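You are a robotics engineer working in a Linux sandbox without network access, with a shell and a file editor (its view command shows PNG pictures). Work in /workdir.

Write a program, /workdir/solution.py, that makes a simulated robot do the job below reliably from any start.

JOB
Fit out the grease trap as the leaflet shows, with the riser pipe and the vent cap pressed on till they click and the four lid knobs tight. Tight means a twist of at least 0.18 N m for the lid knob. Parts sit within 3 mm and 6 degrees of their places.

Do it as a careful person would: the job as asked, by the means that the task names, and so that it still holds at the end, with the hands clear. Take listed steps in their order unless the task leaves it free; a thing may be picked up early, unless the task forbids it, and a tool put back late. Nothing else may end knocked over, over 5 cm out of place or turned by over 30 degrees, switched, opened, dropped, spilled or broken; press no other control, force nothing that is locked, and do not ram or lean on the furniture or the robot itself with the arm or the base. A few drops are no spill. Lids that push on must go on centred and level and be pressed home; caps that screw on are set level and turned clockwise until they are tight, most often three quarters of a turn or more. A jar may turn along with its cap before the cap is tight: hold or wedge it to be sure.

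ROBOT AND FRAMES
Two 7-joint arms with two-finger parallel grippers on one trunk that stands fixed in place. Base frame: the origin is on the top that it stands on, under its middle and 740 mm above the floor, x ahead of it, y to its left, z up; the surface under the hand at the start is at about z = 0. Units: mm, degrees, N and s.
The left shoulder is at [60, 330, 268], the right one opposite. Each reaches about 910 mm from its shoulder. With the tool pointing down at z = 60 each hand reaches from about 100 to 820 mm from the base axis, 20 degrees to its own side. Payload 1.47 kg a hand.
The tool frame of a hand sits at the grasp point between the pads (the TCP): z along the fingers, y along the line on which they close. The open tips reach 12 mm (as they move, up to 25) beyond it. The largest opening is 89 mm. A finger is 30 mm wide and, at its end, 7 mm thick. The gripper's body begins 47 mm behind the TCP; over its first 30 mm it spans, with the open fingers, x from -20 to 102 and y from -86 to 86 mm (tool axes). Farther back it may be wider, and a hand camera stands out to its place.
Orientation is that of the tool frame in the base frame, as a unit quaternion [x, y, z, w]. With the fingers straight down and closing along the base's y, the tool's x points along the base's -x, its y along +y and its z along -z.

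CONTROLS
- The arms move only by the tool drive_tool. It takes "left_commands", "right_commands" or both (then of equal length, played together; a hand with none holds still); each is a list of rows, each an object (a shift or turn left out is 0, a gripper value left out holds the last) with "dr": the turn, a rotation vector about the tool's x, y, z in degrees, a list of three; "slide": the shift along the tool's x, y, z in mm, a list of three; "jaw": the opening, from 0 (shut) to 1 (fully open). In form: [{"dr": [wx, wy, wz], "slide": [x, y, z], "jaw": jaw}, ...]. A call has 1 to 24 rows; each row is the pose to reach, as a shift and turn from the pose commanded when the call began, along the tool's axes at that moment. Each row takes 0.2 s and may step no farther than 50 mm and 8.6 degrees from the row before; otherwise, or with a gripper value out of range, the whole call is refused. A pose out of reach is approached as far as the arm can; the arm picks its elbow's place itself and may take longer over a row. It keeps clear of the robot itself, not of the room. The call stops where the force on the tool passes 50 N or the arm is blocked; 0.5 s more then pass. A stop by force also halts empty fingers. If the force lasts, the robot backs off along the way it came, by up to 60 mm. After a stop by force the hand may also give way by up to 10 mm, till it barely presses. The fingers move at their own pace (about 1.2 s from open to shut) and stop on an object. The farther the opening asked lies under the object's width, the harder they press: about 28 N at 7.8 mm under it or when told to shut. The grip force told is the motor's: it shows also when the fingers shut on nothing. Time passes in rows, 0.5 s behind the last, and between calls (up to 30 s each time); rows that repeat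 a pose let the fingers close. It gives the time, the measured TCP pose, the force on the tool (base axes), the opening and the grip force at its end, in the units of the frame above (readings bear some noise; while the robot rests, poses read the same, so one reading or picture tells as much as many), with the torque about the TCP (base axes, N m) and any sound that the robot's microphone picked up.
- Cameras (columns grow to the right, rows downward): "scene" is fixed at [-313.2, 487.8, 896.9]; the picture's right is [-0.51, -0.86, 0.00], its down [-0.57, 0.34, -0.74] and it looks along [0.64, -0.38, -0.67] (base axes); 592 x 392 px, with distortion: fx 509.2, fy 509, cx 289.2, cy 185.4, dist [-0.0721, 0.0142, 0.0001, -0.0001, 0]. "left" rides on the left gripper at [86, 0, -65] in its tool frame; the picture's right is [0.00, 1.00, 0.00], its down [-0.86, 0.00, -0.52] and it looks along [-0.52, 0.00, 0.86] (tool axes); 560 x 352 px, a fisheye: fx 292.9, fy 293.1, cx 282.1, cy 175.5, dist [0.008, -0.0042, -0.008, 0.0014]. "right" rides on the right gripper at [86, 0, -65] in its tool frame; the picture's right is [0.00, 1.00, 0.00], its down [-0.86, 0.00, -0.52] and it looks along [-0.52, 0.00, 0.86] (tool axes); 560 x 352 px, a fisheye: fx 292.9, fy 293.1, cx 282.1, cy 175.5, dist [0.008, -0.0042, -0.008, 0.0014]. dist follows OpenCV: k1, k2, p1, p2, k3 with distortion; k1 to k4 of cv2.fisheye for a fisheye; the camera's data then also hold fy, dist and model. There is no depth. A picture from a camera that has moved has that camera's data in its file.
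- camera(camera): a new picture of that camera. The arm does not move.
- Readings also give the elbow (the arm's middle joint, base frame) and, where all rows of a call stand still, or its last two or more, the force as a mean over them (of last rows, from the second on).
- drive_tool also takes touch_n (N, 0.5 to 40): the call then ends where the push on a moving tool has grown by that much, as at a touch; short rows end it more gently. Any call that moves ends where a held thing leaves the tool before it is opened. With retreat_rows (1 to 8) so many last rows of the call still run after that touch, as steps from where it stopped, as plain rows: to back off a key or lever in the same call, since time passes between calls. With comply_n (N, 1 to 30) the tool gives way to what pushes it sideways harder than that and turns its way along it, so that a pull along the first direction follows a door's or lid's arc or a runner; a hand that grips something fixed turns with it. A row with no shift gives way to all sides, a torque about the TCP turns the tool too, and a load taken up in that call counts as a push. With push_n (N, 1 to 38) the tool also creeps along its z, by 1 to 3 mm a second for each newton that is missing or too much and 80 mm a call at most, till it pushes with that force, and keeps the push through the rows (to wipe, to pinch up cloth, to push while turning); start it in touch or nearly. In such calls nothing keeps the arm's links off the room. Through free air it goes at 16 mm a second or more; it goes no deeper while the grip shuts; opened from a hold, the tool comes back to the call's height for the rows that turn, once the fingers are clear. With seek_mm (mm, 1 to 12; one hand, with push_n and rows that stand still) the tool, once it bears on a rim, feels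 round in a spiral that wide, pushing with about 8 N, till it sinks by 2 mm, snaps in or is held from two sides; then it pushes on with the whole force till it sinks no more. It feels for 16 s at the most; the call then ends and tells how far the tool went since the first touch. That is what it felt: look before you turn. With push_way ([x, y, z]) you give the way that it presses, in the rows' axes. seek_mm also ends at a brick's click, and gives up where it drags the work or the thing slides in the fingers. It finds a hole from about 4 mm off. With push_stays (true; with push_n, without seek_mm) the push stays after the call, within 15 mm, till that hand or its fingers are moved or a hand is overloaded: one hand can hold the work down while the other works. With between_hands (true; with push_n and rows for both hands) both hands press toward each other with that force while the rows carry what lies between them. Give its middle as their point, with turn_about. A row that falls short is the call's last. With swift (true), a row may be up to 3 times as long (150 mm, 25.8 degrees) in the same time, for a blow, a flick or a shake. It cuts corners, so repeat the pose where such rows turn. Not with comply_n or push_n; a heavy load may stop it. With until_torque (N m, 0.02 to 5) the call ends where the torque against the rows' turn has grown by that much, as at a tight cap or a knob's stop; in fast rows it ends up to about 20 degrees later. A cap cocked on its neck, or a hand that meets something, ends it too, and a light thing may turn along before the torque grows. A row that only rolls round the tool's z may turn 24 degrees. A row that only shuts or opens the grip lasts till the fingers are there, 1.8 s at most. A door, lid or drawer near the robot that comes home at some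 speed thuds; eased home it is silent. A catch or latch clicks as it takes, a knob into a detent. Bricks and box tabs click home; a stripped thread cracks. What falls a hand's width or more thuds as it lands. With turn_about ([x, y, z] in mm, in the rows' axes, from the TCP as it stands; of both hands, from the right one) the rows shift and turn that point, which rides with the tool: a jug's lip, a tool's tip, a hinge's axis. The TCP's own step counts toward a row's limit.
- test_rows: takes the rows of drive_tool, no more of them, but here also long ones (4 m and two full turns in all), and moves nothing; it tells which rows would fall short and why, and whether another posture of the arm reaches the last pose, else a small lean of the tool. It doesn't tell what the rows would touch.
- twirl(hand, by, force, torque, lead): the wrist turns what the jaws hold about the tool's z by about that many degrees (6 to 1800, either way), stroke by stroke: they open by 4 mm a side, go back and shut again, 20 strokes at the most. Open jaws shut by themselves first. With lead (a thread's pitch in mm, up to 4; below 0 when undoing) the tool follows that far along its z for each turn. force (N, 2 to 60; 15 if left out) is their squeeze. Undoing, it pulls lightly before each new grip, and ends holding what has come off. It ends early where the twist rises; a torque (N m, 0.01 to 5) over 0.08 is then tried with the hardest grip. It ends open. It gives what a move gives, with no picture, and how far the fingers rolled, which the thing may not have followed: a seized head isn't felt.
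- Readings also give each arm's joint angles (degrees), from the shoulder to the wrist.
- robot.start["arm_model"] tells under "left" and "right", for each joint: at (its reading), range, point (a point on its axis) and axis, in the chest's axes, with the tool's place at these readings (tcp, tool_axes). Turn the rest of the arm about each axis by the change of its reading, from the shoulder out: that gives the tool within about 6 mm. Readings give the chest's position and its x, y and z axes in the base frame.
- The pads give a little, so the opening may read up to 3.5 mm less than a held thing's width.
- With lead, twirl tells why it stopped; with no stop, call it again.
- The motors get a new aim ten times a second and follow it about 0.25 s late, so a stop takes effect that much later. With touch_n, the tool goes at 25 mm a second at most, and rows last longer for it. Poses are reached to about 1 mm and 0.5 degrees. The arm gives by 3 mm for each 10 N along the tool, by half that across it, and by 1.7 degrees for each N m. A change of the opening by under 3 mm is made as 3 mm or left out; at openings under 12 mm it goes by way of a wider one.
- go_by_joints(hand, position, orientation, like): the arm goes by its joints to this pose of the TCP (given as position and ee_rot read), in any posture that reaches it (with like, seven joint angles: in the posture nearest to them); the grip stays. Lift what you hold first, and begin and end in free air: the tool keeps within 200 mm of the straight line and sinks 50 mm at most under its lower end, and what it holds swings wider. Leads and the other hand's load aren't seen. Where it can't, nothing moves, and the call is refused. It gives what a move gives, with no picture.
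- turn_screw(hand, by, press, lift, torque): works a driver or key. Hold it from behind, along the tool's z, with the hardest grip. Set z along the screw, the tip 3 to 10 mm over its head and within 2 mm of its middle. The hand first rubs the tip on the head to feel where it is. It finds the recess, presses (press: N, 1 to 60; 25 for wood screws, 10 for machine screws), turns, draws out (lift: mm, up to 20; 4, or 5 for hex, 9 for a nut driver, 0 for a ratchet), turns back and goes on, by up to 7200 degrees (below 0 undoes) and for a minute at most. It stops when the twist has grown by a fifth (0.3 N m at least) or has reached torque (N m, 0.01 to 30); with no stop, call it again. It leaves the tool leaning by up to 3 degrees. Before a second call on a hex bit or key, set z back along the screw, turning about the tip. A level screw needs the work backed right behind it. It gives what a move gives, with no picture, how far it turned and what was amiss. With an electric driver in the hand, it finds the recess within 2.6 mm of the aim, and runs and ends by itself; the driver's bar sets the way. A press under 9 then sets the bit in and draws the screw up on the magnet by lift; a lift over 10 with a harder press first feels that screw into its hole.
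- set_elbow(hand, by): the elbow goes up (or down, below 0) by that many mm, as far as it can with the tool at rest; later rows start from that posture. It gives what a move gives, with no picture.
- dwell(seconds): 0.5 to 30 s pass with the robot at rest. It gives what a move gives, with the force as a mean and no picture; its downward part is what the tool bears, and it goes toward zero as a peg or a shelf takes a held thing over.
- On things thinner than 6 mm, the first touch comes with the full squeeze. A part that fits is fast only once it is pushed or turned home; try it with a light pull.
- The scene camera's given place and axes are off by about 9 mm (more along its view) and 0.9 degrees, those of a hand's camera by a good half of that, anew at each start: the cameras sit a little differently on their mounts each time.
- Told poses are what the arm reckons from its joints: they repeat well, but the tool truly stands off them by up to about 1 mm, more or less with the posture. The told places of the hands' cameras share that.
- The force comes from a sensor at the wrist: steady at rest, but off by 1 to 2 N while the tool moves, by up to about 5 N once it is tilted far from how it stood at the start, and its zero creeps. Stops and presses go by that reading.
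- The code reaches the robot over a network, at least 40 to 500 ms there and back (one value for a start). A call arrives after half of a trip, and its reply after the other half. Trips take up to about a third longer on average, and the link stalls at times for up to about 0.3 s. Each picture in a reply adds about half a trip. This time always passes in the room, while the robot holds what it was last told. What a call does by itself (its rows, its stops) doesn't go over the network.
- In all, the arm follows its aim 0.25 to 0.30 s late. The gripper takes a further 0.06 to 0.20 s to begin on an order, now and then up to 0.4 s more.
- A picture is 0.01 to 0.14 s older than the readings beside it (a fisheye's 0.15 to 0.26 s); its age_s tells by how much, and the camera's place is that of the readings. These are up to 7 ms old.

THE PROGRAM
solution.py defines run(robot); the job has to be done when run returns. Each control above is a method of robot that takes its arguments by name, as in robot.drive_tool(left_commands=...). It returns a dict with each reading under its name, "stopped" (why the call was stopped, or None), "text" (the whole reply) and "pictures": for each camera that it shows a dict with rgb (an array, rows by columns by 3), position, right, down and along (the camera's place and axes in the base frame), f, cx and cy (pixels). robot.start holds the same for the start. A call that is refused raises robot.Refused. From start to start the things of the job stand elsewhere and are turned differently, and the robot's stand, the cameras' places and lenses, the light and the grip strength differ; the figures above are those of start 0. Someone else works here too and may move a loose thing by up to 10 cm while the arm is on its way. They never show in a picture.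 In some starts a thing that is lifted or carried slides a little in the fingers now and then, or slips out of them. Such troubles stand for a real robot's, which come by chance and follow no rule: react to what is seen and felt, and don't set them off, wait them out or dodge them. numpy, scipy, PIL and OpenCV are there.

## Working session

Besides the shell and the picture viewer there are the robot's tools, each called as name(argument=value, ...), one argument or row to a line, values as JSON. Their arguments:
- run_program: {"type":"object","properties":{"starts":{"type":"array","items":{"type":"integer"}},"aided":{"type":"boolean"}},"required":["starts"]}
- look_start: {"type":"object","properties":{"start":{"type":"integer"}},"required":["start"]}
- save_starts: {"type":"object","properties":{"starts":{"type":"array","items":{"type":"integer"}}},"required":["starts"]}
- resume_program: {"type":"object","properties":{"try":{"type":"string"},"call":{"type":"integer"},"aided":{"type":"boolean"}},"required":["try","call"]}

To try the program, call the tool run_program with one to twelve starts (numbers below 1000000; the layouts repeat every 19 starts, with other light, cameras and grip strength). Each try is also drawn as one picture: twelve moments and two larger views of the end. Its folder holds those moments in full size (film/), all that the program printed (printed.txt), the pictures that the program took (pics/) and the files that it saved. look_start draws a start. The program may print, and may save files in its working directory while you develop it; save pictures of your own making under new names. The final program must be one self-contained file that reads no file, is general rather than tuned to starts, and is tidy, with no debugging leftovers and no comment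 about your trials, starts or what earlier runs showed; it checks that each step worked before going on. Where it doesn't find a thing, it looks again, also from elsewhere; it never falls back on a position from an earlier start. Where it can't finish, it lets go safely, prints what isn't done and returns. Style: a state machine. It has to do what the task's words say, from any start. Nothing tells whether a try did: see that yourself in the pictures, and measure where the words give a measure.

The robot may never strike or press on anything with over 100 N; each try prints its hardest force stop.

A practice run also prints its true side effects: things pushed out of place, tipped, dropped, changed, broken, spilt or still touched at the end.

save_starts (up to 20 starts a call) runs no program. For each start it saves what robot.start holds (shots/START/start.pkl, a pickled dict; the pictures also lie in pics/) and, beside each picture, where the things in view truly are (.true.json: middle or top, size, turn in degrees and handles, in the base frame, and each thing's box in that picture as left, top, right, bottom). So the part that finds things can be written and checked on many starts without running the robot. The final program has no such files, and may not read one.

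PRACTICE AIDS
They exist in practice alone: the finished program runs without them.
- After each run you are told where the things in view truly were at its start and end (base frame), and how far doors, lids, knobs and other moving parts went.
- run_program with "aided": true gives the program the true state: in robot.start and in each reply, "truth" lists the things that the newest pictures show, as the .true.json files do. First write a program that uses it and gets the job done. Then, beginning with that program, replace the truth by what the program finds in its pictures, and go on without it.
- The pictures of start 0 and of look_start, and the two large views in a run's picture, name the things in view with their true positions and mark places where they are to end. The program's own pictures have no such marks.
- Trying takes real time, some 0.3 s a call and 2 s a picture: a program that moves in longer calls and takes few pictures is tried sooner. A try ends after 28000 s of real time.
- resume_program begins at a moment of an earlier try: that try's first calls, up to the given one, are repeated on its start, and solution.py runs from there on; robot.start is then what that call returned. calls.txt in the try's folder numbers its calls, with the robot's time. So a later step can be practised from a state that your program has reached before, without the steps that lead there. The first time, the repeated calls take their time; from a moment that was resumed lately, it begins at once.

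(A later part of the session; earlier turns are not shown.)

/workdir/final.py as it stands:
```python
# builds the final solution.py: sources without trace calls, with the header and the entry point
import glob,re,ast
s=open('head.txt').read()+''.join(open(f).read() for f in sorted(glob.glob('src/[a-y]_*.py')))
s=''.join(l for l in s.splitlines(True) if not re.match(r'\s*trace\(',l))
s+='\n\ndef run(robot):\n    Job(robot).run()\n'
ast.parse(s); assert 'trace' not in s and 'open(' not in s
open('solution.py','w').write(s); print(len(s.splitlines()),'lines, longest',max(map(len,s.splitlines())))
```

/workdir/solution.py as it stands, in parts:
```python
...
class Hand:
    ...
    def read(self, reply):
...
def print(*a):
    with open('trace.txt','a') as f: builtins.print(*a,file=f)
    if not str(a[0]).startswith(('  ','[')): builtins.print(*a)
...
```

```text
truly, at the start (base frame, mm): grease trap tank middle [285.0, -210.0, 67.0], turned -90.0 degrees; inlet baffle middle [346.0, 195.0, 59.0], turned -78.0 degrees; outlet baffle middle [357.0, 146.0, 57.0], turned -78.0 degrees; strainer basket middle [380.0, 59.0, 59.0], turned -78.0 degrees; trap lid middle [262.0, -589.0, 38.0], turned -3.0 degrees; riser pipe middle [137.0, -68.0, 19.0], turned -81.0 degrees; lid knob middle [298.0, 23.0, 18.0], turned -172.0 degrees; lid knob middle [174.0, 112.0, 18.0], turned 48.0 degrees; lid knob middle [166.0, 270.0, 10.0], turned 96.0 degrees; lid knob middle [44.0, 228.0, 10.0], turned -79.0 degrees; vent cap middle [271.0, 81.0, 18.0], turned 56.0 degrees; leaflet middle [557.0, -232.0, 133.0], turned -89.0 degrees; trap parts board middle [305.0, 100.0, 17.0], turned -78.0 degrees
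truly, at the end (base frame, mm): grease trap tank middle [285.0, -210.0, 67.0], turned -90.0 degrees; trap lid middle [285.0, -210.0, 138.0], turned -90.0 degrees; lid knob middle [288.0, 66.0, 20.0], turned -99.0 degrees; lid knob middle [174.0, 112.0, 18.0], turned 48.0 degrees; lid knob middle [166.0, 270.0, 10.0], turned 96.0 degrees; lid knob middle [370.0, -110.0, 131.0], turned 173.0 degrees; vent cap middle [285.0, -300.0, 134.0], turned 98.0 degrees; orange work t-shirt middle [262.0, -818.0, 44.0], its own corners (two of the hem, then the upper outer ends) [[270.0, -912.0, 3.0], [244.0, -808.0, 2.0], [391.0, -899.0, 12.0], [203.0, -887.0, 1.0]], the middle of its top edge [294.0, -708.0, 5.0], 12% lying open
truly, parts that move: green trial tile slides from 0 (shut) to 4 (open) mm: 0 at the start, 0 to 0 on the way, 0 at the end
DROPPED riser share 0.40 [242.  24. 220.]
Setback in SET_DOWN: dropped on purpose
Setback in RECOVER: the riser slipped out of the fingers
Setback in PICK: the riser is no longer where it was
DONE riser [] setbacks 3 plans 5
DONE inlet baffle [] setbacks 0 plans 1
DROPPED outlet baffle share 0.20 [390. -45. 323.]
Setback in INSERT: dropped on purpose
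Setback in RECOVER: the outlet baffle slipped out of the fingers
DONE outlet baffle [] setbacks 2 plans 3
DONE basket [] setbacks 0 plans 1
DONE lid [] setbacks 0 plans 1
DROPPED knob share 1.01 [ 367. -111.  219.]
Setback in INSERT: dropped on purpose
Setback in RECOVER: the knob slipped out of the fingers
DONE knob [] setbacks 2 plans 1
DROPPED cap share 0.46 [ 313. -186.  234.]
Setback in INSERT: dropped on purpose
Setback in RECOVER: the cap slipped out of the fingers
DONE cap [] setbacks 2 plans 2
The grease trap is fitted out.

start 212: the program ran to its end; ended at 1435 s after 564 calls; force stops 0; side effects: none; picture: runs/051_start212/film.png
truly, at the start (base frame, mm): grease trap tank middle [335.0, -160.0, 67.0], turned -90.0 degrees; inlet baffle middle [396.0, 245.0, 59.0], turned -78.0 degrees; outlet baffle middle [407.0, 196.0, 57.0], turned -78.0 degrees; strainer basket middle [212.0, 300.0, 55.0], turned 61.0 degrees; trap lid middle [308.0, -507.0, 38.0], turned 87.0 degrees; riser pipe middle [478.0, 150.0, 27.0], turned -122.0 degrees; lid knob middle [322.0, 375.0, 10.0], turned 112.0 degrees; lid knob middle [233.0, 181.0, 18.0], turned 117.0 degrees; lid knob middle [457.0, 76.0, 18.0], turned 52.0 degrees; lid knob middle [338.0, 22.0, 18.0], turned -6.0 degrees; vent cap middle [304.0, 102.0, 18.0], turned -31.0 degrees; leaflet middle [607.0, -167.0, 133.0], turned -91.0 degrees; trap parts board middle [355.0, 150.0, 17.0], turned -78.0 degrees; snapper wheel stem middle [928.0, -275.0, 169.0], slid to -0.0 (shut 0.0, open 4.0); tile snapper lever middle [887.0, -592.0, 291.0], turned to -0.0 degrees (shut 0.0, open 55.0); snapper scoring wheel middle [928.0, -275.0, 154.0], turned to 0.0 degrees (shut 0.0, open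 360.0)
truly, at the end (base frame, mm): grease trap tank middle [335.0, -160.0, 67.0], turned -90.0 degrees; strainer basket middle [335.0, -74.0, 62.0], turned -90.0 degrees; trap lid middle [336.0, -160.0, 138.0], turned -90.0 degrees; lid knob middle [322.0, 375.0, 10.0], turned 112.0 degrees; lid knob middle [420.0, -260.0, 131.0], turned 78.0 degrees; lid knob middle [457.0, 76.0, 18.0], turned 52.0 degrees; lid knob middle [338.0, 22.0, 18.0], turned -6.0 degrees; vent cap middle [336.0, -250.0, 134.0], turned 176.0 degrees
truly, parts that move: snapper wheel stem slides from 0 (shut) to 4 (open) mm: -0 at the start, -0 to -0 on the way, -0 at the end; tile snapper lever turns from 0 (shut) to 55 (open) degrees: -0 at the start, -0 to -0 on the way, -0 at the end; snapper scoring wheel turns from 0 (shut) to 360 (open) degrees: 0 at the start, 0 to 0 on the way, 0 at the end; snapper scoring carriage slides from 0 (shut) to 270 (open) mm: 0 at the start, 0 to 0 on the way, 0 at the end
DROPPED riser share 1.06 [364.  96. 224.]
Setback in SET_DOWN: dropped on purpose
Setback in RECOVER: the riser slipped out of the fingers
DONE riser [] setbacks 2 plans 3
DONE inlet baffle [] setbacks 0 plans 1
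DROPPED outlet baffle share 0.43 [418. -79. 317.]
Setback in INSERT: dropped on purpose
Setback in RECOVER: the outlet baffle slipped out of the fingers
DONE outlet baffle [] setbacks 2 plans 3
DONE basket [] setbacks 0 plans 1
DONE lid [] setbacks 0 plans 1
DROPPED knob share 0.22 [252.  30. 239.]
Setback in INSERT: dropped on purpose
Setback in RECOVER: the knob slipped out of the fingers
DONE knob [] setbacks 2 plans 3
DROPPED cap share 0.69 [ 350. -244.  229.]
Setback in INSERT: dropped on purpose
Setback in RECOVER: the cap slipped out of the fingers
DONE cap [] setbacks 2 plans 2
The grease trap is fitted out.

start 213: the program ran to its end; ended at 1260 s after 549 calls; force stops 0; side effects: none; picture: runs/051_start213/film.png
truly, at the start (base frame, mm): grease trap tank middle [285.0, -210.0, 67.0], turned -90.0 degrees; inlet baffle middle [347.0, 195.0, 59.0], turned -78.0 degrees; outlet baffle middle [357.0, 146.0, 57.0], turned -78.0 degrees; strainer basket middle [380.0, 59.0, 59.0], turned -78.0 degrees; trap lid middle [275.0, -533.0, 38.0], turned -132.0 degrees; riser pipe middle [418.0, -74.0, 19.0], turned -4.0 degrees; lid knob middle [210.0, -37.0, 18.0], turned -16.0 degrees; lid knob middle [75.0, 228.0, 10.0], turned 94.0 degrees; lid knob middle [233.0, 279.0, 10.0], turned -134.0 degrees; lid knob middle [36.0, -116.0, 10.0], turned -44.0 degrees; vent cap middle [242.0, 93.0, 18.0], turned -84.0 degrees; leaflet middle [560.0, -213.0, 133.0], turned -90.0 degrees; trap lid board middle [304.0, -512.0, 9.0], turned -82.0 degrees; trap parts board middle [305.0, 100.0, 17.0], turned -78.0 degrees; tile snapper lever middle [837.0, -642.0, 291.0], turned to -0.0 degrees (shut 0.0, open 55.0); snapper wheel stem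 middle [878.0, -325.0, 169.0], slid to -0.0 (shut 0.0, open 4.0)
truly, at the end (base frame, mm): grease trap tank middle [285.0, -210.0, 67.0], turned -90.0 degrees; trap lid middle [285.0, -211.0, 138.0], turned -90.0 degrees; lid knob middle [210.0, -37.0, 18.0], turned -16.0 degrees; lid knob middle [370.0, -110.0, 131.0], turned 17.0 degrees; lid knob middle [233.0, 279.0, 10.0], turned -134.0 degrees; lid knob middle [36.0, -116.0, 10.0], turned -44.0 degrees; vent cap middle [285.0, -301.0, 134.0], turned -174.0 degrees; orange work t-shirt middle [262.0, -818.0, 44.0], its own corners (two of the hem, then the upper outer ends) [[270.0, -912.0, 3.0], [244.0, -808.0, 2.0], [391.0, -899.0, 12.0], [202.0, -887.0, 1.0]], the middle of its top edge [294.0, -708.0, 5.0], 12% lying open
truly, parts that move: tile snapper lever turns from 0 (shut) to 55 (open) degrees: -0 at the start, -0 to -0 on the way, -0 at the end; snapper wheel stem slides from 0 (shut) to 4 (open) mm: -0 at the start, -0 to -0 on the way, -0 at the end; snapper scoring carriage slides from 0 (shut) to 270 (open) mm: 0 at the start, 0 to 0 on the way, 0 at the end
DROPPED riser share 0.77 [572. 125. 223.]
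Setback in SET_DOWN: dropped on purpose
Setback in RECOVER: the riser slipped out of the fingers
DONE riser [] setbacks 2 plans 4
DROPPED inlet baffle share 0.43 [352. -55. 308.]
Setback in INSERT: dropped on purpose
Setback in RECOVER: the inlet baffle slipped out of the fingers
DONE inlet baffle [] setbacks 2 plans 4
DONE outlet baffle [] setbacks 0 plans 1
DONE basket [] setbacks 0 plans 1
DONE lid [] setbacks 0 plans 1
DROPPED knob share 0.97 [ 361. -119.  217.]
Setback in INSERT: dropped on purpose
Setback in RECOVER: the knob slipped out of the fingers
DONE knob [] setbacks 2 plans 1
DROPPED cap share 0.98 [ 286. -300.  214.]
Setback in INSERT: dropped on purpose
Setback in RECOVER: the cap slipped out of the fingers
DONE cap [] setbacks 2 plans 1
The grease trap is fitted out.

start 214: the program ran to its end; ended at 2841 s after 1449 calls; force stops 0; side effects: none; picture: runs/051_start214/film.png
truly, at the start (base frame, mm): grease trap tank middle [285.0, -210.0, 67.0], turned -90.0 degrees; inlet baffle middle [346.0, 195.0, 59.0], turned -78.0 degrees; outlet baffle middle [357.0, 146.0, 57.0], turned -78.0 degrees; strainer basket middle [380.0, 59.0, 59.0], turned -78.0 degrees; trap lid middle [219.0, -584.0, 37.0], turned 1.0 degrees; riser pipe middle [114.0, 180.0, 23.0], turned 55.0 degrees; lid knob middle [179.0, 60.0, 18.0], turned 82.0 degrees; lid knob middle [214.0, 205.0, 18.0], turned 18.0 degrees; lid knob middle [18.0, -96.0, 10.0], turned 42.0 degrees; lid knob middle [182.0, 300.0, 10.0], turned 166.0 degrees; vent cap middle [247.0, 97.0, 18.0], turned -78.0 degrees; leaflet middle [553.0, -210.0, 133.0], turned -90.0 degrees; trap lid board middle [286.0, -540.0, 9.0], turned -82.0 degrees; trap parts board middle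 [305.0, 100.0, 17.0], turned -78.0 degrees
truly, at the end (base frame, mm): grease trap tank middle [285.0, -210.0, 67.0], turned -90.0 degrees; trap lid middle [286.0, -211.0, 138.0], turned -90.0 degrees; lid knob middle [178.0, 59.0, 18.0], turned 82.0 degrees; lid knob middle [214.0, 205.0, 18.0], turned 18.0 degrees; lid knob middle [18.0, -96.0, 10.0], turned 42.0 degrees; lid knob middle [364.0, 152.0, 18.0], turned -34.0 degrees; vent cap middle [286.0, -301.0, 134.0], turned 91.0 degrees; orange work t-shirt middle [262.0, -818.0, 44.0], its own corners (two of the hem, then the upper outer ends) [[270.0, -912.0, 3.0], [244.0, -808.0, 2.0], [391.0, -899.0, 12.0], [203.0, -887.0, 1.0]], the middle of its top edge [294.0, -708.0, 5.0], 12% lying open
truly, parts that move: tile snapper lever turns from 0 (shut) to 55 (open) degrees: -0 at the start, -0 to -0 on the way, -0 at the end; snapper wheel stem slides from 0 (shut) to 4 (open) mm: -0 at the start, -0 to -0 on the way, -0 at the end; snapper scoring wheel turns from 0 (shut) to 360 (open) degrees: 0 at the start, 0 to 0 on the way, 0 at the end; snapper scoring carriage slides from 0 (shut) to 270 (open) mm: -0 at the start, -0 to -0 on the way, -0 at the end; green trial tile slides from 0 (shut) to 4 (open) mm: 0 at the start, 0 to 0 on the way, 0 at the end; cream trial tile slides from 0 (shut) to 4 (open) mm: 0 at the start, 0 to 0 on the way, 0 at the end
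DROPPED riser share 0.81 [292.  16. 210.]
Setback in SET_DOWN: dropped on purpose
Setback in RECOVER: the riser slipped out of the fingers
Setback in SET_DOWN: the right hand was stopped on its way: stopped (right hand): the held thing left the tool; the commanded pose is now the measured one
Setback in RECOVER: the riser slipped out of the fingers
DONE riser [] setbacks 4 plans 5
DONE inlet baffle [] setbacks 0 plans 1
DROPPED outlet baffle share 1.07 [ 285. -260.  292.]
Setback in INSERT: dropped on purpose
Setback in RECOVER: the outlet baffle slipped out of the fingers
Setback in PICK: the hand met something above the outlet baffle
DONE outlet baffle [] setbacks 3 plans 3
DONE basket [] setbacks 0 plans 1
DONE lid [] setbacks 0 plans 1
DROPPED knob share 0.92 [ 360. -180.  224.]
Setback in INSERT: dropped on purpose
Setback in RECOVER: the knob slipped out of the fingers
Setback in LOCATE: the knob is nowhere to be seen
Setback in LOCATE: the knob is nowhere to be seen
Setback in DRAG: the right hand was stopped on its way down: stopped in row 6 (right hand): the force on the tool changed by as much as was asked; the commanded pose now lies on the row's line, as far along as the tool got
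Setback in PLAN: no hand can take the knob as it lies
Setback in PICK: the knob is no longer where it was
GAVE UP knob []
DONE knob [] setbacks 11 plans 4
Setback in INSERT: the left hand was stopped on its way: stopped (left hand): the held thing left the tool; the commanded pose is now the measured one
Setback in RECOVER: the cap slipped out of the fingers
DONE cap [] setbacks 2 plans 3
The grease trap is fitted out.

start 215: the program ran to its end; ended at 1208 s after 585 calls; force stops 0; side effects: none; picture: runs/051_start215/film.png
truly, at the start (base frame, mm): grease trap tank middle [335.0, 340.0, 67.0], turned -90.0 degrees; inlet baffle middle [397.0, 745.0, 59.0], turned -78.0 degrees; outlet baffle middle [407.0, 696.0, 57.0], turned -78.0 degrees; strainer basket middle [449.0, 632.0, 59.0], turned 105.0 degrees; trap lid middle [249.0, 19.0, 37.0], turned -27.0 degrees; riser pipe middle [167.0, 481.0, 19.0], turned 121.0 degrees; lid knob middle [266.0, 833.0, 10.0], turned -148.0 degrees; lid knob middle [351.0, 522.0, 18.0], turned 177.0 degrees; lid knob middle [63.0, 670.0, 10.0], turned 64.0 degrees; lid knob middle [218.0, 703.0, 18.0], turned -85.0 degrees; vent cap middle [330.0, 636.0, 18.0], turned 26.0 degrees; trap lid board middle [320.0, 45.0, 9.0], turned -85.0 degrees; orange work t-shirt middle [312.0, -268.0, 44.0], its own corners (two of the hem, then the upper outer ends) [[320.0, -362.0, 3.0], [294.0, -258.0, 2.0], [441.0, -349.0, 12.0], [253.0, -337.0, 1.0]], the middle of its top edge [344.0, -158.0, 5.0], 12% lying open
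truly, at the end (base frame, mm): grease trap tank middle [335.0, 340.0, 67.0], turned -90.0 degrees; trap lid middle [334.0, 340.0, 138.0], turned -90.0 degrees; lid knob middle [266.0, 833.0, 10.0], turned -148.0 degrees; lid knob middle [350.0, 521.0, 18.0], turned 174.0 degrees; lid knob middle [420.0, 440.0, 131.0], turned 19.0 degrees; lid knob middle [218.0, 703.0, 18.0], turned -85.0 degrees; vent cap middle [334.0, 250.0, 134.0], turned 84.0 degrees
truly, parts that move: cream trial tile slides from 0 (shut) to 4 (open) mm: 0 at the start, 0 to 0 on the way, 0 at the end; snapper wheel stem slides from 0 (shut) to 4 (open) mm: -0 at the start, -0 to -0 on the way, -0 at the end; snapper scoring wheel turns from 0 (shut) to 360 (open) degrees: -0 at the start, -0 to -0 on the way, -0 at the end; green trial tile slides from 0 (shut) to 4 (open) mm: 0 at the start, 0 to 0 on the way, 0 at the end; tile snapper lever turns from 0 (shut) to 55 (open) degrees: -0 at the start, -0 to -0 on the way, -0 at the end
DROPPED riser share 1.03 [263. 586. 232.]
Setback in SET_DOWN: dropped on purpose
Setback in RECOVER: the riser slipped out of the fingers
DONE riser [] setbacks 2 plans 2
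DROPPED inlet baffle share 1.09 [335. 386. 284.]
Setback in INSERT: dropped on purpose
Setback in RECOVER: the inlet baffle slipped out of the fingers
DONE inlet baffle [] setbacks 2 plans 2
DONE outlet baffle [] setbacks 0 plans 1
DONE basket [] setbacks 0 plans 1
DONE lid [] setbacks 0 plans 1
DROPPED knob share 0.85 [440. 404. 216.]
Setback in INSERT: dropped on purpose
Setback in RECOVER: the knob slipped out of the fingers
DONE knob [] setbacks 2 plans 4
DROPPED cap share 0.19 [398. 462. 218.]
Setback in INSERT: dropped on purpose
Setback in RECOVER: the cap slipped out of the fingers
DONE cap [] setbacks 2 plans 2
The grease trap is fitted out.

start 216: the program ran to its end; ended at 3250 s after 1628 calls; force stops 0; side effects: trap riser on the floor; trap knob1 on the floor; picture: runs/051_start216/film.png
truly, at the start (base frame, mm): grease trap tank middle [335.0, -210.0, 67.0], turned -90.0 degrees; inlet baffle middle [397.0, 195.0, 59.0], turned -78.0 degrees; outlet baffle middle [407.0, 146.0, 57.0], turned -78.0 degrees; strainer basket middle [439.0, 44.0, 59.0], turned 24.0 degrees; trap lid middle [276.0, -511.0, 38.0], turned 8.0 degrees; riser pipe middle [523.0, 45.0, 26.0], turned 63.0 degrees; lid knob middle [30.0, 117.0, 10.0], turned -137.0 degrees; lid knob middle [172.0, -35.0, 10.0], turned -74.0 degrees; lid knob middle [363.0, 259.0, 10.0], turned -87.0 degrees; lid knob middle [117.0, 250.0, 10.0], turned 162.0 degrees; vent cap middle [297.0, 97.0, 18.0], turned -78.0 degrees; leaflet middle [610.0, -214.0, 133.0], turned -91.0 degrees; trap parts board middle [355.0, 100.0, 17.0], turned -78.0 degrees; trap lid board middle [332.0, -511.0, 9.0], turned -88.0 degrees
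truly, at the end (base frame, mm): grease trap tank middle [335.0, -210.0, 67.0], turned -90.0 degrees; trap lid middle [334.0, -211.0, 138.0], turned -90.0 degrees; lid knob middle [172.0, -35.0, 10.0], turned -74.0 degrees; lid knob middle [363.0, 259.0, 10.0], turned -87.0 degrees; lid knob middle [117.0, 250.0, 10.0], turned 162.0 degrees; vent cap middle [334.0, -301.0, 134.0], turned -20.0 degrees
truly, parts that move: snapper wheel stem slides from 0 (shut) to 4 (open) mm: -0 at the start, -0 to -0 on the way, -0 at the end; tile snapper lever turns from 0 (shut) to 55 (open) degrees: -0 at the start, -0 to -0 on the way, -0 at the end; green trial tile slides from 0 (shut) to 4 (open) mm: 0 at the start, 0 to 0 on the way, 0 at the end; cream trial tile slides from 0 (shut) to 4 (open) mm: 0 at the start, 0 to 0 on the way, 0 at the end; snapper scoring carriage slides from 0 (shut) to 270 (open) mm: 0 at the start, 0 to 0 on the way, 0 at the end
DROPPED riser share 0.09 [603. 101. 218.]
Setback in SET_DOWN: dropped on purpose
Setback in RECOVER: the riser slipped out of the fingers
Setback in LOCATE: the riser is nowhere to be seen
Setback in LOCATE: the riser is nowhere to be seen
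Setback in LOCATE: the riser is nowhere to be seen
GAVE UP riser []
DONE riser [] setbacks 11 plans 1
DONE inlet baffle [] setbacks 0 plans 1
DROPPED outlet baffle share 0.31 [433. -94. 312.]
Setback in INSERT: dropped on purpose
Setback in RECOVER: the outlet baffle slipped out of the fingers
DONE outlet baffle [] setbacks 2 plans 6
DONE basket [] setbacks 0 plans 1
DONE lid [] setbacks 0 plans 1
DROPPED knob share 0.64 [253. -82. 219.]
Setback in INSERT: dropped on purpose
Setback in RECOVER: the knob slipped out of the fingers
Setback in PLAN: no hand can take the knob as it lies
Setback in PLAN: no hand can take the knob as it lies
Setback in PLAN: no hand can take the knob as it lies
Setback in PLAN: no hand can take the knob as it lies
Setback in PLAN: no hand can take the knob as it lies
Setback in PLAN: no hand can take the knob as it lies
Setback in PLAN: no hand can take the knob as it lies
Setback in PLAN: no hand can take the knob as it lies
Setback in PLAN: no hand can take the knob as it lies
GAVE UP knob []
DONE knob [] setbacks 11 plans 10
DROPPED cap share 0.64 [ 363. -264.  233.]
Setback in INSERT: dropped on purpose
Setback in RECOVER: the cap slipped out of the fingers
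Setback in PLAN: no hand can take the cap as it lies
Setback in PLAN: no hand can take the cap as it lies
Setback in PLAN: no hand can take the cap as it lies
Setback in PLAN: no hand can take the cap as it lies
Setback in PLAN: no hand can take the cap as it lies
DONE cap [] setbacks 7 plans 9
The grease trap is fitted out.

start 217: the program ran to its end; ended at 1993 s after 789 calls; force stops 0; side effects: none; picture: runs/051_start217/film.png
truly, at the start (base frame, mm): grease trap tank middle [335.0, -160.0, 67.0], turned -90.0 degrees; inlet baffle middle [397.0, 245.0, 59.0], turned -78.0 degrees; outlet baffle middle [407.0, 196.0, 57.0], turned -78.0 degrees; strainer basket middle [460.0, 112.0, 59.0], turned -175.0 degrees; trap lid middle [328.0, -492.0, 38.0], turned 4.0 degrees; riser pipe middle [327.0, 38.0, 27.0], turned -46.0 degrees; lid knob middle [434.0, 366.0, 10.0], turned 58.0 degrees; lid knob middle [16.0, 128.0, 10.0], turned -112.0 degrees; lid knob middle [259.0, 218.0, 18.0], turned 103.0 degrees; lid knob middle [339.0, 317.0, 10.0], turned -110.0 degrees; vent cap middle [332.0, 116.0, 18.0], turned 7.0 degrees; leaflet middle [612.0, -161.0, 133.0], turned -88.0 degrees; trap parts board middle [355.0, 150.0, 17.0], turned -78.0 degrees
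truly, at the end (base frame, mm): grease trap tank middle [348.0, -157.0, 67.0], turned -94.0 degrees; inlet baffle middle [481.0, -144.0, 4.0], turned -24.0 degrees; outlet baffle middle [345.0, -207.0, 60.0], turned 86.0 degrees; strainer basket middle [353.0, -72.0, 62.0], turned -94.0 degrees; trap lid middle [349.0, -157.0, 138.0], turned -93.0 degrees; riser pipe middle [342.0, -247.0, 80.0], turned 109.0 degrees; lid knob middle [434.0, 366.0, 10.0], turned 58.0 degrees; lid knob middle [269.0, -52.0, 131.0], turned 117.0 degrees; lid knob middle [259.0, 219.0, 18.0], turned 105.0 degrees; lid knob middle [339.0, 317.0, 10.0], turned -110.0 degrees; vent cap middle [333.0, -1.0, 10.0], turned -158.0 degrees
truly, parts that move: tile snapper lever turns from 0 (shut) to 55 (open) degrees: -0 at the start, -0 to -0 on the way, -0 at the end; snapper wheel stem slides from 0 (shut) to 4 (open) mm: -0 at the start, -0 to -0 on the way, -0 at the end; snapper scoring wheel turns from 0 (shut) to 360 (open) degrees: -0 at the start, -0 to -0 on the way, -0 at the end; snapper scoring carriage slides from 0 (shut) to 270 (open) mm: 0 at the start, 0 to 0 on the way, 0 at the end; green trial tile slides from 0 (shut) to 4 (open) mm: 0 at the start, 0 to 0 on the way, 0 at the end
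DROPPED riser share 0.04 [240.  76. 219.]
Setback in SET_DOWN: dropped on purpose
Setback in RECOVER: the riser slipped out of the fingers
DONE riser [] setbacks 2 plans 3
DROPPED inlet baffle share 0.68 [ 354. -100.  294.]
Setback in INSERT: dropped on purpose
Setback in RECOVER: the inlet baffle slipped out of the fingers
Setback in DRAG: the left hand was stopped on its way down: stopped in row 8 (left hand): the force on the tool changed by as much as was asked; the commanded pose now lies on the row's line, as far along as the tool got
Setback in DRAG: the left hand was stopped on its way down: stopped in row 8 (left hand): the force on the tool changed by as much as was asked; the commanded pose now lies on the row's line, as far along as the tool got
Setback in DRAG: the left hand was stopped on its way down: stopped in row 8 (left hand): the force on the tool changed by as much as was asked; the commanded pose now lies on the row's line, as far along as the tool got
Setback in PLAN: no hand can take the inlet baffle as it lies
Setback in PLAN: no hand can take the inlet baffle as it lies
Setback in PLAN: no hand can take the inlet baffle as it lies
Setback in PLAN: no hand can take the inlet baffle as it lies
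Setback in PLAN: no hand can take the inlet baffle as it lies
Setback in PLAN: no hand can take the inlet baffle as it lies
GAVE UP inlet baffle []
DONE inlet baffle [] setbacks 11 plans 11
Setback in INSERT: the outlet baffle did not go in
DONE outlet baffle [] setbacks 1 plans 1
DONE basket [] setbacks 0 plans 1
DONE lid [] setbacks 0 plans 1
DROPPED knob share 0.42 [223.  27. 214.]
Setback in INSERT: dropped on purpose
Setback in RECOVER: the knob slipped out of the fingers
DONE knob [] setbacks 2 plans 3
DROPPED cap share 0.20 [389. -54. 228.]
Setback in INSERT: dropped on purpose
Setback in RECOVER: the cap slipped out of the fingers
Setback in PLAN: no hand can take the cap as it lies
Setback in PLAN: no hand can take the cap as it lies
Setback in PLAN: no hand can take the cap as it lies
Setback in PLAN: no hand can take the cap as it lies
Setback in PLAN: no hand can take the cap as it lies
Setback in PLAN: no hand can take the cap as it lies
Setback in PLAN: no hand can take the cap as it lies
Setback in PLAN: no hand can take the cap as it lies
Setback in PLAN: no hand can take the cap as it lies
GAVE UP cap []
DONE cap [] setbacks 11 plans 10
The grease trap is fitted out.

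start 218: the program ran to its end; ended at 1804 s after 834 calls; force stops 0; side effects: none; picture: runs/051_start218/film.png
truly, at the start (base frame, mm): grease trap tank middle [335.0, -160.0, 67.0], turned -90.0 degrees; inlet baffle middle [397.0, 245.0, 59.0], turned -78.0 degrees; outlet baffle middle [407.0, 196.0, 57.0], turned -78.0 degrees; strainer basket middle [430.0, 109.0, 59.0], turned -78.0 degrees; trap lid middle [305.0, -492.0, 38.0], turned 14.0 degrees; riser pipe middle [278.0, 347.0, 19.0], turned 121.0 degrees; lid knob middle [347.0, 66.0, 18.0], turned 55.0 degrees; lid knob middle [154.0, 237.0, 10.0], turned 99.0 degrees; lid knob middle [562.0, 232.0, 10.0], turned -53.0 degrees; lid knob middle [178.0, 30.0, 10.0], turned -1.0 degrees; vent cap middle [297.0, 147.0, 18.0], turned -78.0 degrees; leaflet middle [606.0, -183.0, 133.0], turned -90.0 degrees; trap parts board middle [355.0, 150.0, 17.0], turned -78.0 degrees
truly, at the end (base frame, mm): grease trap tank middle [335.0, -160.0, 67.0], turned -90.0 degrees; inlet baffle middle [335.0, -115.0, 62.0], turned -90.0 degrees; outlet baffle middle [318.0, -174.0, 55.0], turned -90.0 degrees; strainer basket middle [334.0, -74.0, 62.0], turned -90.0 degrees; trap lid middle [334.0, -160.0, 138.0], turned -90.0 degrees; riser pipe middle [335.0, -250.0, 80.0], turned 60.0 degrees; lid knob middle [420.0, -260.0, 131.0], turned -41.0 degrees; lid knob middle [562.0, 232.0, 10.0], turned -53.0 degrees; lid knob middle [178.0, 30.0, 10.0], turned -1.0 degrees; vent cap middle [334.0, -250.0, 134.0], turned -61.0 degrees
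truly, parts that move: tile snapper lever turns from 0 (shut) to 55 (open) degrees: -0 at the start, -0 to -0 on the way, -0 at the end; snapper wheel stem slides from 0 (shut) to 4 (open) mm: -0 at the start, -0 to -0 on the way, -0 at the end; snapper scoring wheel turns from 0 (shut) to 360 (open) degrees: -0 at the start, -0 to -0 on the way, -0 at the end; green trial tile slides from 0 (shut) to 4 (open) mm: 0 at the start, 0 to 0 on the way, 0 at the end; cream trial tile slides from 0 (shut) to 4 (open) mm: 0 at the start, 0 to 0 on the way, 0 at the end; snapper scoring carriage slides from 0 (shut) to 270 (open) mm: -0 at the start, -0 to -0 on the way, -0 at the end
DROPPED riser share 0.62 [385. 303. 220.]
Setback in SET_DOWN: dropped on purpose
Setback in RECOVER: the riser slipped out of the fingers
DONE riser [] setbacks 2 plans 3
DONE inlet baffle [] setbacks 0 plans 1
DROPPED outlet baffle share 0.76 [ 346. -206.  309.]
Setback in INSERT: dropped on purpose
Setback in RECOVER: the outlet baffle slipped out of the fingers
Setback in PLAN: no hand can take the outlet baffle as it lies
Setback in PLAN: no hand can take the outlet baffle as it lies
Setback in PLAN: no hand can take the outlet baffle as it lies
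Setback in PLAN: no hand can take the outlet baffle as it lies
Setback in PLAN: no hand can take the outlet baffle as it lies
Setback in PLAN: no hand can take the outlet baffle as it lies
Setback in PLAN: no hand can take the outlet baffle as it lies
Setback in PLAN: no hand can take the outlet baffle as it lies
Setback in PLAN: no hand can take the outlet baffle as it lies
GAVE UP outlet baffle []
DONE outlet baffle [] setbacks 11 plans 14
DONE basket [] setbacks 0 plans 1
DONE lid [] setbacks 0 plans 1
DROPPED knob share 0.05 [265. 172. 228.]
Setback in INSERT: dropped on purpose
Setback in RECOVER: the knob slipped out of the fingers
DONE knob [] setbacks 2 plans 2
DROPPED cap share 0.55 [ 372. -169.  241.]
Setback in INSERT: dropped on purpose
Setback in RECOVER: the cap slipped out of the fingers
DONE cap [] setbacks 2 plans 2
The grease trap is fitted out.

start 219: the program ran to its end; ended at 1368 s after 610 calls; force stops 0; side effects: trap knob1 on the floor; picture: runs/051_start219/film.png
truly, at the start (base frame, mm): grease trap tank middle [335.0, -60.0, 67.0], turned -90.0 degrees; inlet baffle middle [397.0, 345.0, 59.0], turned -78.0 degrees; outlet baffle middle [407.0, 296.0, 57.0], turned -78.0 degrees; strainer basket middle [431.0, 209.0, 59.0], turned -78.0 degrees; trap lid middle [399.0, -404.0, 38.0], turned -1.0 degrees; riser pipe middle [278.0, 149.0, 27.0], turned 1.0 degrees; lid knob middle [160.0, 355.0, 13.0], turned -134.0 degrees; lid knob middle [368.0, 459.0, 10.0], turned -179.0 degrees; lid knob middle [161.0, 102.0, 10.0], turned -102.0 degrees; lid knob middle [470.0, 153.0, 18.0], turned -64.0 degrees; vent cap middle [335.0, 230.0, 18.0], turned -88.0 degrees; trap parts board middle [356.0, 250.0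, 17.0], turned -78.0 degrees; leaflet middle [603.0, -60.0, 133.0], turned -90.0 degrees
truly, at the end (base frame, mm): grease trap tank middle [335.0, -60.0, 67.0], turned -90.0 degrees; trap lid middle [336.0, -60.0, 138.0], turned -90.0 degrees; lid knob middle [368.0, 459.0, 10.0], turned -179.0 degrees; lid knob middle [161.0, 102.0, 10.0], turned -102.0 degrees; lid knob middle [250.0, 40.0, 131.0], turned -19.0 degrees; vent cap middle [336.0, -150.0, 134.0], turned -120.0 degrees
truly, parts that move: tile snapper lever turns from 0 (shut) to 55 (open) degrees: -0 at the start, -0 to -0 on the way, -0 at the end; snapper wheel stem slides from 0 (shut) to 4 (open) mm: -0 at the start, -0 to -0 on the way, -0 at the end; snapper scoring carriage slides from 0 (shut) to 270 (open) mm: -0 at the start, -0 to -0 on the way, -0 at the end; green trial tile slides from 0 (shut) to 4 (open) mm: 0 at the start, 0 to 0 on the way, 0 at the end
DROPPED riser share 0.22 [268. 248. 220.]
Setback in SET_DOWN: dropped on purpose
Setback in RECOVER: the riser slipped out of the fingers
Setback in SET_DOWN: there is no clear way for the left hand
DONE riser [] setbacks 3 plans 3
DONE inlet baffle [] setbacks 0 plans 1
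DROPPED outlet baffle share 0.42 [417.  22. 304.]
Setback in INSERT: dropped on purpose
Setback in RECOVER: the outlet baffle slipped out of the fingers
DONE outlet baffle [] setbacks 2 plans 2
DONE basket [] setbacks 0 plans 1
DONE lid [] setbacks 0 plans 1
DROPPED knob share 0.08 [264. 340. 217.]
Setback in SET_DOWN: dropped on purpose
Setback in RECOVER: the knob slipped out of the fingers
Setback in PLAN: the knob is no longer where it was
DONE knob [] setbacks 3 plans 3
DROPPED cap share 1.00 [ 335. -149.  214.]
Setback in INSERT: dropped on purpose
Setback in RECOVER: the cap slipped out of the fingers
DONE cap [] setbacks 2 plans 1
The grease trap is fitted out.
```

```bash
cd /workdir && cat head.txt src/[a-y]_*.py | grep -v '^\s*trace(' | grep -n "trace\|open("
```

```text
1783:        def is_open(way):
1793:        moves = [(worth(slid + rolled), slid, rolled) for slid, rolled in moves if is_open(slid + rolled)]
```

```bash
cd /workdir && sed -i "s/and 'open(' not in s/and not re.search(r'\\\\bopen\\\\(',s)/" final.py && cat final.py && python3 final.py && python3 - <<'E'
import ast,re
s=open('solution.py').read()
t=ast.parse(s)
names=set()
for n in ast.walk(t):
    if isinstance(n,(ast.FunctionDef,ast.ClassDef)): names.add(n.name)
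for n in t.body:
    if isinstance(n,ast.Assign):
        for x in ast.walk(n.targets[0]):
            if isinstance(x,ast.Name): names.add(x.id)
    if isinstance(n,(ast.Import,ast.ImportFrom)):
        for a in n.names: names.add((a.asname or a.name).split('.')[0])
for n in sorted(names):
    c=len(re.findall(r'\b'+n+r'\b',s))
    if c<2: print('unused',n)
for f in ast.walk(t):
    if isinstance(f,ast.FunctionDef):
        st={x.id for x in ast.walk(f) if isinstance(x,ast.Name) and isinstance(x.ctx,ast.Store)}
        ld={x.id for x in ast.walk(f) if isinstance(x,ast.Name) and isinstance(x.ctx,ast.Load)}
        ar={a.arg for a in f.args.args}
        u=(st|ar)-ld-{'_','self'}
        if u: print(f.name,u)
E
grep -n "print(\|cfg\|truth\|DROPPED" solution.py; head -40 solution.py; tail -8 solution.py
```

```text
# builds the final solution.py: sources without trace calls, with the header and the entry point
import glob,re,ast
s=open('head.txt').read()+''.join(open(f).read() for f in sorted(glob.glob('src/[a-y]_*.py')))
s=''.join(l for l in s.splitlines(True) if not re.match(r'\s*trace\(',l))
s+='\n\ndef run(robot):\n    Job(robot).run()\n'
ast.parse(s); assert 'trace' not in s and not re.search(r'\bopen\(',s)
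open('solution.py','w').write(s); print(len(s.splitlines()),'lines, longest',max(map(len,s.splitlines())))
2688 lines, longest 136
unused choose
unused drag
unused finish
unused locate
unused on_plane
unused press
unused recover
unused screw
unused verify
sweep {'score'}
take_stock {'support'}
2047:                    print(f"A view was left out: {why}")
2146:                print(f"A view was left out: {why}")
2346:                print(f"Setback in {self.state.name}: {why}")
2670:                print(f"Setback in {self.state.name}: {why}")
2672:        print("Not done: " + ", ".join(undone) if undone else "The grease trap is fitted out.")
"""Fits out the grease trap in the leaflet's order: riser pipe, baffles, basket, lid, knobs, vent cap.

The hand cameras survey the table, and edge models of the parts are fitted to their pictures. A state
machine (Job) then takes each part through locating, planning, picking, inserting, fastening and checking,
and goes back to a fresh look whenever a step does not work out.
"""

import itertools
from dataclasses import dataclass, field, replace
from enum import Enum, auto
from functools import cached_property, lru_cache

import cv2
import numpy as np
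from scipy import ndimage
from scipy.optimize import least_squares
from scipy.spatial.transform import Rotation

HANDS = ("left", "right")
UP = np.array([0.0, 0.0, 1.0])


# ---------------------------------------------------------------------------
# Poses (4 x 4 matrices; mm and degrees)
# ---------------------------------------------------------------------------

def pose(position=(0, 0, 0), rotation=None):
    T = np.eye(4)
    T[:3, 3] = position
    if rotation is not None:
        T[:3, :3] = rotation
    return T


def shift(x=0.0, y=0.0, z=0.0):
    return pose((x, y, z))


def turn(x=0.0, y=0.0, z=0.0):
    return pose(rotation=Rotation.from_rotvec((x, y, z), degrees=True).as_matrix())
    def put_straight_down(self, hand):
        if hand.load:
            hand.move(raised(hand.aim, -lowest(hand.aim, hand.skin(16))), 15, touch_n=TOUCH)
            self.let_go(hand, hand.opening + 12)


def run(robot):
    Job(robot).run()
```

```bash
cd /workdir && cat q1.py t86.py dv2.py && grep -n "" runs/051_start209/trace.txt | sed -n 1,70p | cut -c1-220
```

```text
import pickle,sys,numpy as np
L=pickle.load(open(f'runs/{sys.argv[1]}/log.pkl','rb')); a,b=int(sys.argv[2]),int(sys.argv[3])
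import os
base=int(open(f'runs/{sys.argv[1]}/base.txt').read()) if os.path.exists(f'runs/{sys.argv[1]}/base.txt') else 0
L=[x for x in L if x[0]!='note']
for i,(n,k,r) in enumerate(L):
    i+=base
    if a<=i<=b:
        h=k.get('hand') or k.get('camera') or ('left' if 'left_commands' in k else 'right')
        kk={x:v for x,v in k.items() if x not in('left_commands','right_commands','like','orientation','position','hand','push_way')}
        rows=k.get(h+'_commands')
        if rows: kk['rows']=(len(rows),{x:np.round(v,1).tolist() for x,v in rows[-1].items()})
        if 'position' in k: kk['to']=np.round(k['position']).tolist()
        if 'refused' in r: print(i,n,h,kk,'REFUSED',r['refused'][:260]); continue
        extra=[l for l in r['text'].split('\n') if not l.startswith(('left_','right_','chest','time_s'))]
        print(i,n,h,kk,'t',r.get('time_s'),r.get(h+'_position'),np.round(r.get(h+'_joint angles',0)).tolist(),'F',r.get(h+'_ft_force'),'op',r.get(h+'_opening'),' | '.join(extra)[:230])
print([ (i+base,r['heard']) for i,(n,k,r) in enumerate(L) if r.get('heard')])
from dv2 import *
d=sys.argv[1]; call=int(sys.argv[2]); n=int(sys.argv[3])
V,cps,R,first=runviews('runs/'+d)
ks=[k for k in V if k<=call][-n:]
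grid([lab(V[k],k) for k in ks],3)
from dv import *
import lib
def runviews(d):
    """views of a full run, keyed by call number, with the calibrated cameras and checkpoints"""
    L=readlog(d); first=pickle.load(open(d+'/first.pkl','rb')); cams={h:Camera(first['pictures'][h]) for h in HANDS}
    cps={k:pickle.loads(v) for k,v in pickle.load(open(d+'/cps.pkl','rb')).items()}
    for h,v in zip(HANDS,cps[max(cps)]['hands']): cams[h].mount,cams[h].gains=v['mount'],v['gains']
    V={}; i=int(open(d+'/base.txt').read()) if os.path.exists(d+'/base.txt') else 0; R={}
    for n,k,r in L:
        if n not in('start','note'): i+=1
        R[i]=(n,k,r)
        if 'left_position' in r: last=r
        if n=='camera' and k['camera'] in HANDS:
            h=k['camera']; v=View(cams[h],r['pictures'][h]['rgb'],tool_of(last,h),last[h+'_opening']); v.hand=h; v.truth=r.get('truth'); V[i]=v
    return V,cps,R,first
class Fake:
    Refused=ZeroDivisionError
    def __init__(s,start): s.start=start
def jobat(first,cps,call):
    job=Job(Fake(first)); lib._restore(job,cps[max(k for k in cps if k<=call)]); return job
def lab(v,t,z=1):
    im=cv2.resize(v.rgb[...,::-1],None,fx=z,fy=z,interpolation=cv2.INTER_CUBIC); cv2.putText(im,str(t),(4,16),0,0.55,(0,255,255),2); return im
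1:[0 t0 cpu0] SURVEY 
2:   53 stock tank (0.46, 0.61) at [334.6 -60.2  67. ] t0.0
3:   53 way tank (-10.1, (10.1)) at [334.6 -60.2  67. ] t0.0
4:   53 stock lid (0.61, 0.69) at [ 318.7 -394.9   36.2] t0.3
5:   53 way lid (-11.9, (11.9)) at [ 318.7 -394.9   36.2] t0.3
6:   53 stock leaflet (0.21, 0.45) at [603.9 -60.6 131.7] t0.0
7:   53 stock inlet baffle (0.42, 0.58) at [397.  343.4  59. ] t0.0
8:   53 stock outlet baffle (0.46, 0.59) at [407.1 295.5  57. ] t0.0
9:   53 stock basket (0.38, 0.63) at [430.4 207.7  58.5] t0.0
10:   53 stock riser (0.32, 0.54) at [317.3 163.9  34. ] t0.0
11:   53 way riser (1.5, (1.5)) at [317.3 163.9  34. ] t0.0
12:   53 stock knob (0.41, 0.72) at [237.5 442.2  10. ] t0.0
13:   53 stock knob (0.4, 0.73) at [199.1 313.3  18. ] t0.0
14:   53 stock knob (0.34, 0.7) at [466.3  79.3  10. ] t0.0
15:   53 stock knob (0.33, 0.75) at [512.2 416.2  10. ] t0.0
16:   53 stock cap (0.64, 0.76) at [305.3 220.5  17.2] t0.0
17:[53 t88 cpu46] CHOOSE 
18:[53 t88 cpu46] LOCATE riser
19:   59 inspect riser [(0.3, 0.57), (0.1, 0.19), (0.3, 0.57)] at [316.9 165.1  34. ] t0.0
20:   59 way riser (0.0, (1.5)) at [316.9 165.1  34. ] t0.0
21:[59 t129 cpu48] PLAN riser
22:   plan riser right lean 0 w 37 cost 3.6 (2.0 1.6) op 56 48 seat+0 [ 334. -150.   60.] tilt 0
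23:[59 t129 cpu48] PICK riser
24:   64 refit riser (0.59, 0.97, 1.0) at [317.4 164.3  34. ] t0.0
25:   64 way riser (1.2, (2.7)) at [317.4 164.3  34. ] t0.0
26:   67 gripped right 36.3 
27:[69 t153 cpu48] INSERT riser
28:DROPPED riser share 1.04 [ 334. -150.  229.]
29:Setback in INSERT: dropped on purpose
30:[73 t160 cpu48] RECOVER riser
31:Setback in RECOVER: the riser slipped out of the fingers
32:[73 t160 cpu48] RECOVER riser
33:[73 t160 cpu48] LOCATE riser
34:   83 inspect riser [(0.41, 0.69), (0.41, 0.69), (0.41, 0.69), ((0.18), 0.25), ((0.18), 0.25), ((0.16), 0.17), ((0.16), 0.16)] at [ 330.7 -148.8   85.1] t11.6
35:   83 way riser (1.6, (1.6)) at [ 330.7 -148.8   85. ] t11.7
36:   83 refit lid (0.69, (0.93), 0.4) at [ 318.6 -395.2   36.2] t0.3
37:   89 inspect riser [(0.31, 0.51)] at [ 331. -149.   85.] t11.7
38:   89 way riser (1.6, (3.2)) at [ 331. -149.   85.] t11.7
39:[89 t194 cpu56] PRESS riser
40:   94 refit tank (0.68, 0.89, 1.2) at [334.2 -59.9  67. ] t0.0
41:   94 refit riser (0.25, 0.97, 3.6) at [ 331.1 -148.7   81.1] t0.0
42:   94 refit riser (0.24, 0.96, 2.6) at [ 332.1 -150.3   85.2] t0.0
43:   94 refit riser (0.24, 0.97, 2.2) at [ 332.4 -149.7   87. ] t0.0
44:   94 refit riser (0.27, 0.95, 2.2) at [ 332.7 -150.3   90.6] t0.0
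45:Setback in PRESS: the riser is not in its place
46:[94 t206 cpu56] RECOVER riser
47:[95 t207 cpu56] LOCATE riser
48:   105 inspect riser [(0.41, 0.68), (0.41, 0.68), (0.41, 0.69), ((0.17), 0.2), ((0.15), 0.2), ((0.17), 0.2), ((0.15), 0.19)] at [ 330.6 -148.7   85.1] t11.5
49:   105 way riser (1.7, (4.9)) at [ 330.6 -148.7   85.2] t11.5
50:   105 refit lid (0.66, (0.93), 0.3) at [ 318.7 -395.1   36.2] t0.3
51:   111 inspect riser [(0.33, 0.56)] at [ 330.8 -148.9   85.2] t11.5
52:   111 way riser (2.0, (6.0)) at [ 330.8 -148.9   85.2] t11.5
53:[111 t241 cpu63] PRESS riser
54:   116 refit tank (0.67, 0.9, 0.3) at [334.2 -59.7  67. ] t0.0
55:   116 refit riser (0.27, 0.94, 3.5) at [ 331.2 -149.3   81.5] t0.0
56:   116 refit riser (0.23, 0.96, 2.2) at [ 332.3 -149.6   84.5] t0.0
57:   116 refit riser (0.24, 0.95, 1.8) at [ 332.8 -150.2   88.5] t0.0
58:   116 refit riser (0.24, 0.94, 3.0) at [ 332.7 -150.2   89.6] t0.0
59:Setback in PRESS: the riser is not in its place
60:[116 t252 cpu63] RECOVER riser
61:[117 t254 cpu63] LOCATE riser
62:   127 inspect riser [(0.41, 0.68), (0.41, 0.68), (0.4, 0.68), ((0.17), 0.23), ((0.18), 0.22), ((0.18), 0.21), ((0.16), 0.21)] at [ 330.6 -148.6   85.2] t11.4
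63:   127 way riser (1.4, (5.4)) at [ 330.6 -148.6   85.2] t11.5
64:   127 refit lid (0.69, (0.93), 0.3) at [ 318.5 -394.9   36.2] t0.3
65:   133 inspect riser [(0.33, 0.55)] at [ 330.8 -149.1   85.2] t11.5
66:   133 way riser (1.8, (5.8)) at [ 330.8 -149.1   85.2] t11.5
67:[133 t286 cpu70] PRESS riser
68:   138 refit tank (0.64, 0.9, 0.3) at [334.2 -59.7  67. ] t0.0
69:   138 refit riser (0.24, 0.99, 5.1) at [ 331.8 -151.    84.3] t0.0
70:   138 refit riser (0.24, 0.99, 1.7) at [ 333.  -149.8   85. ] t0.0
```

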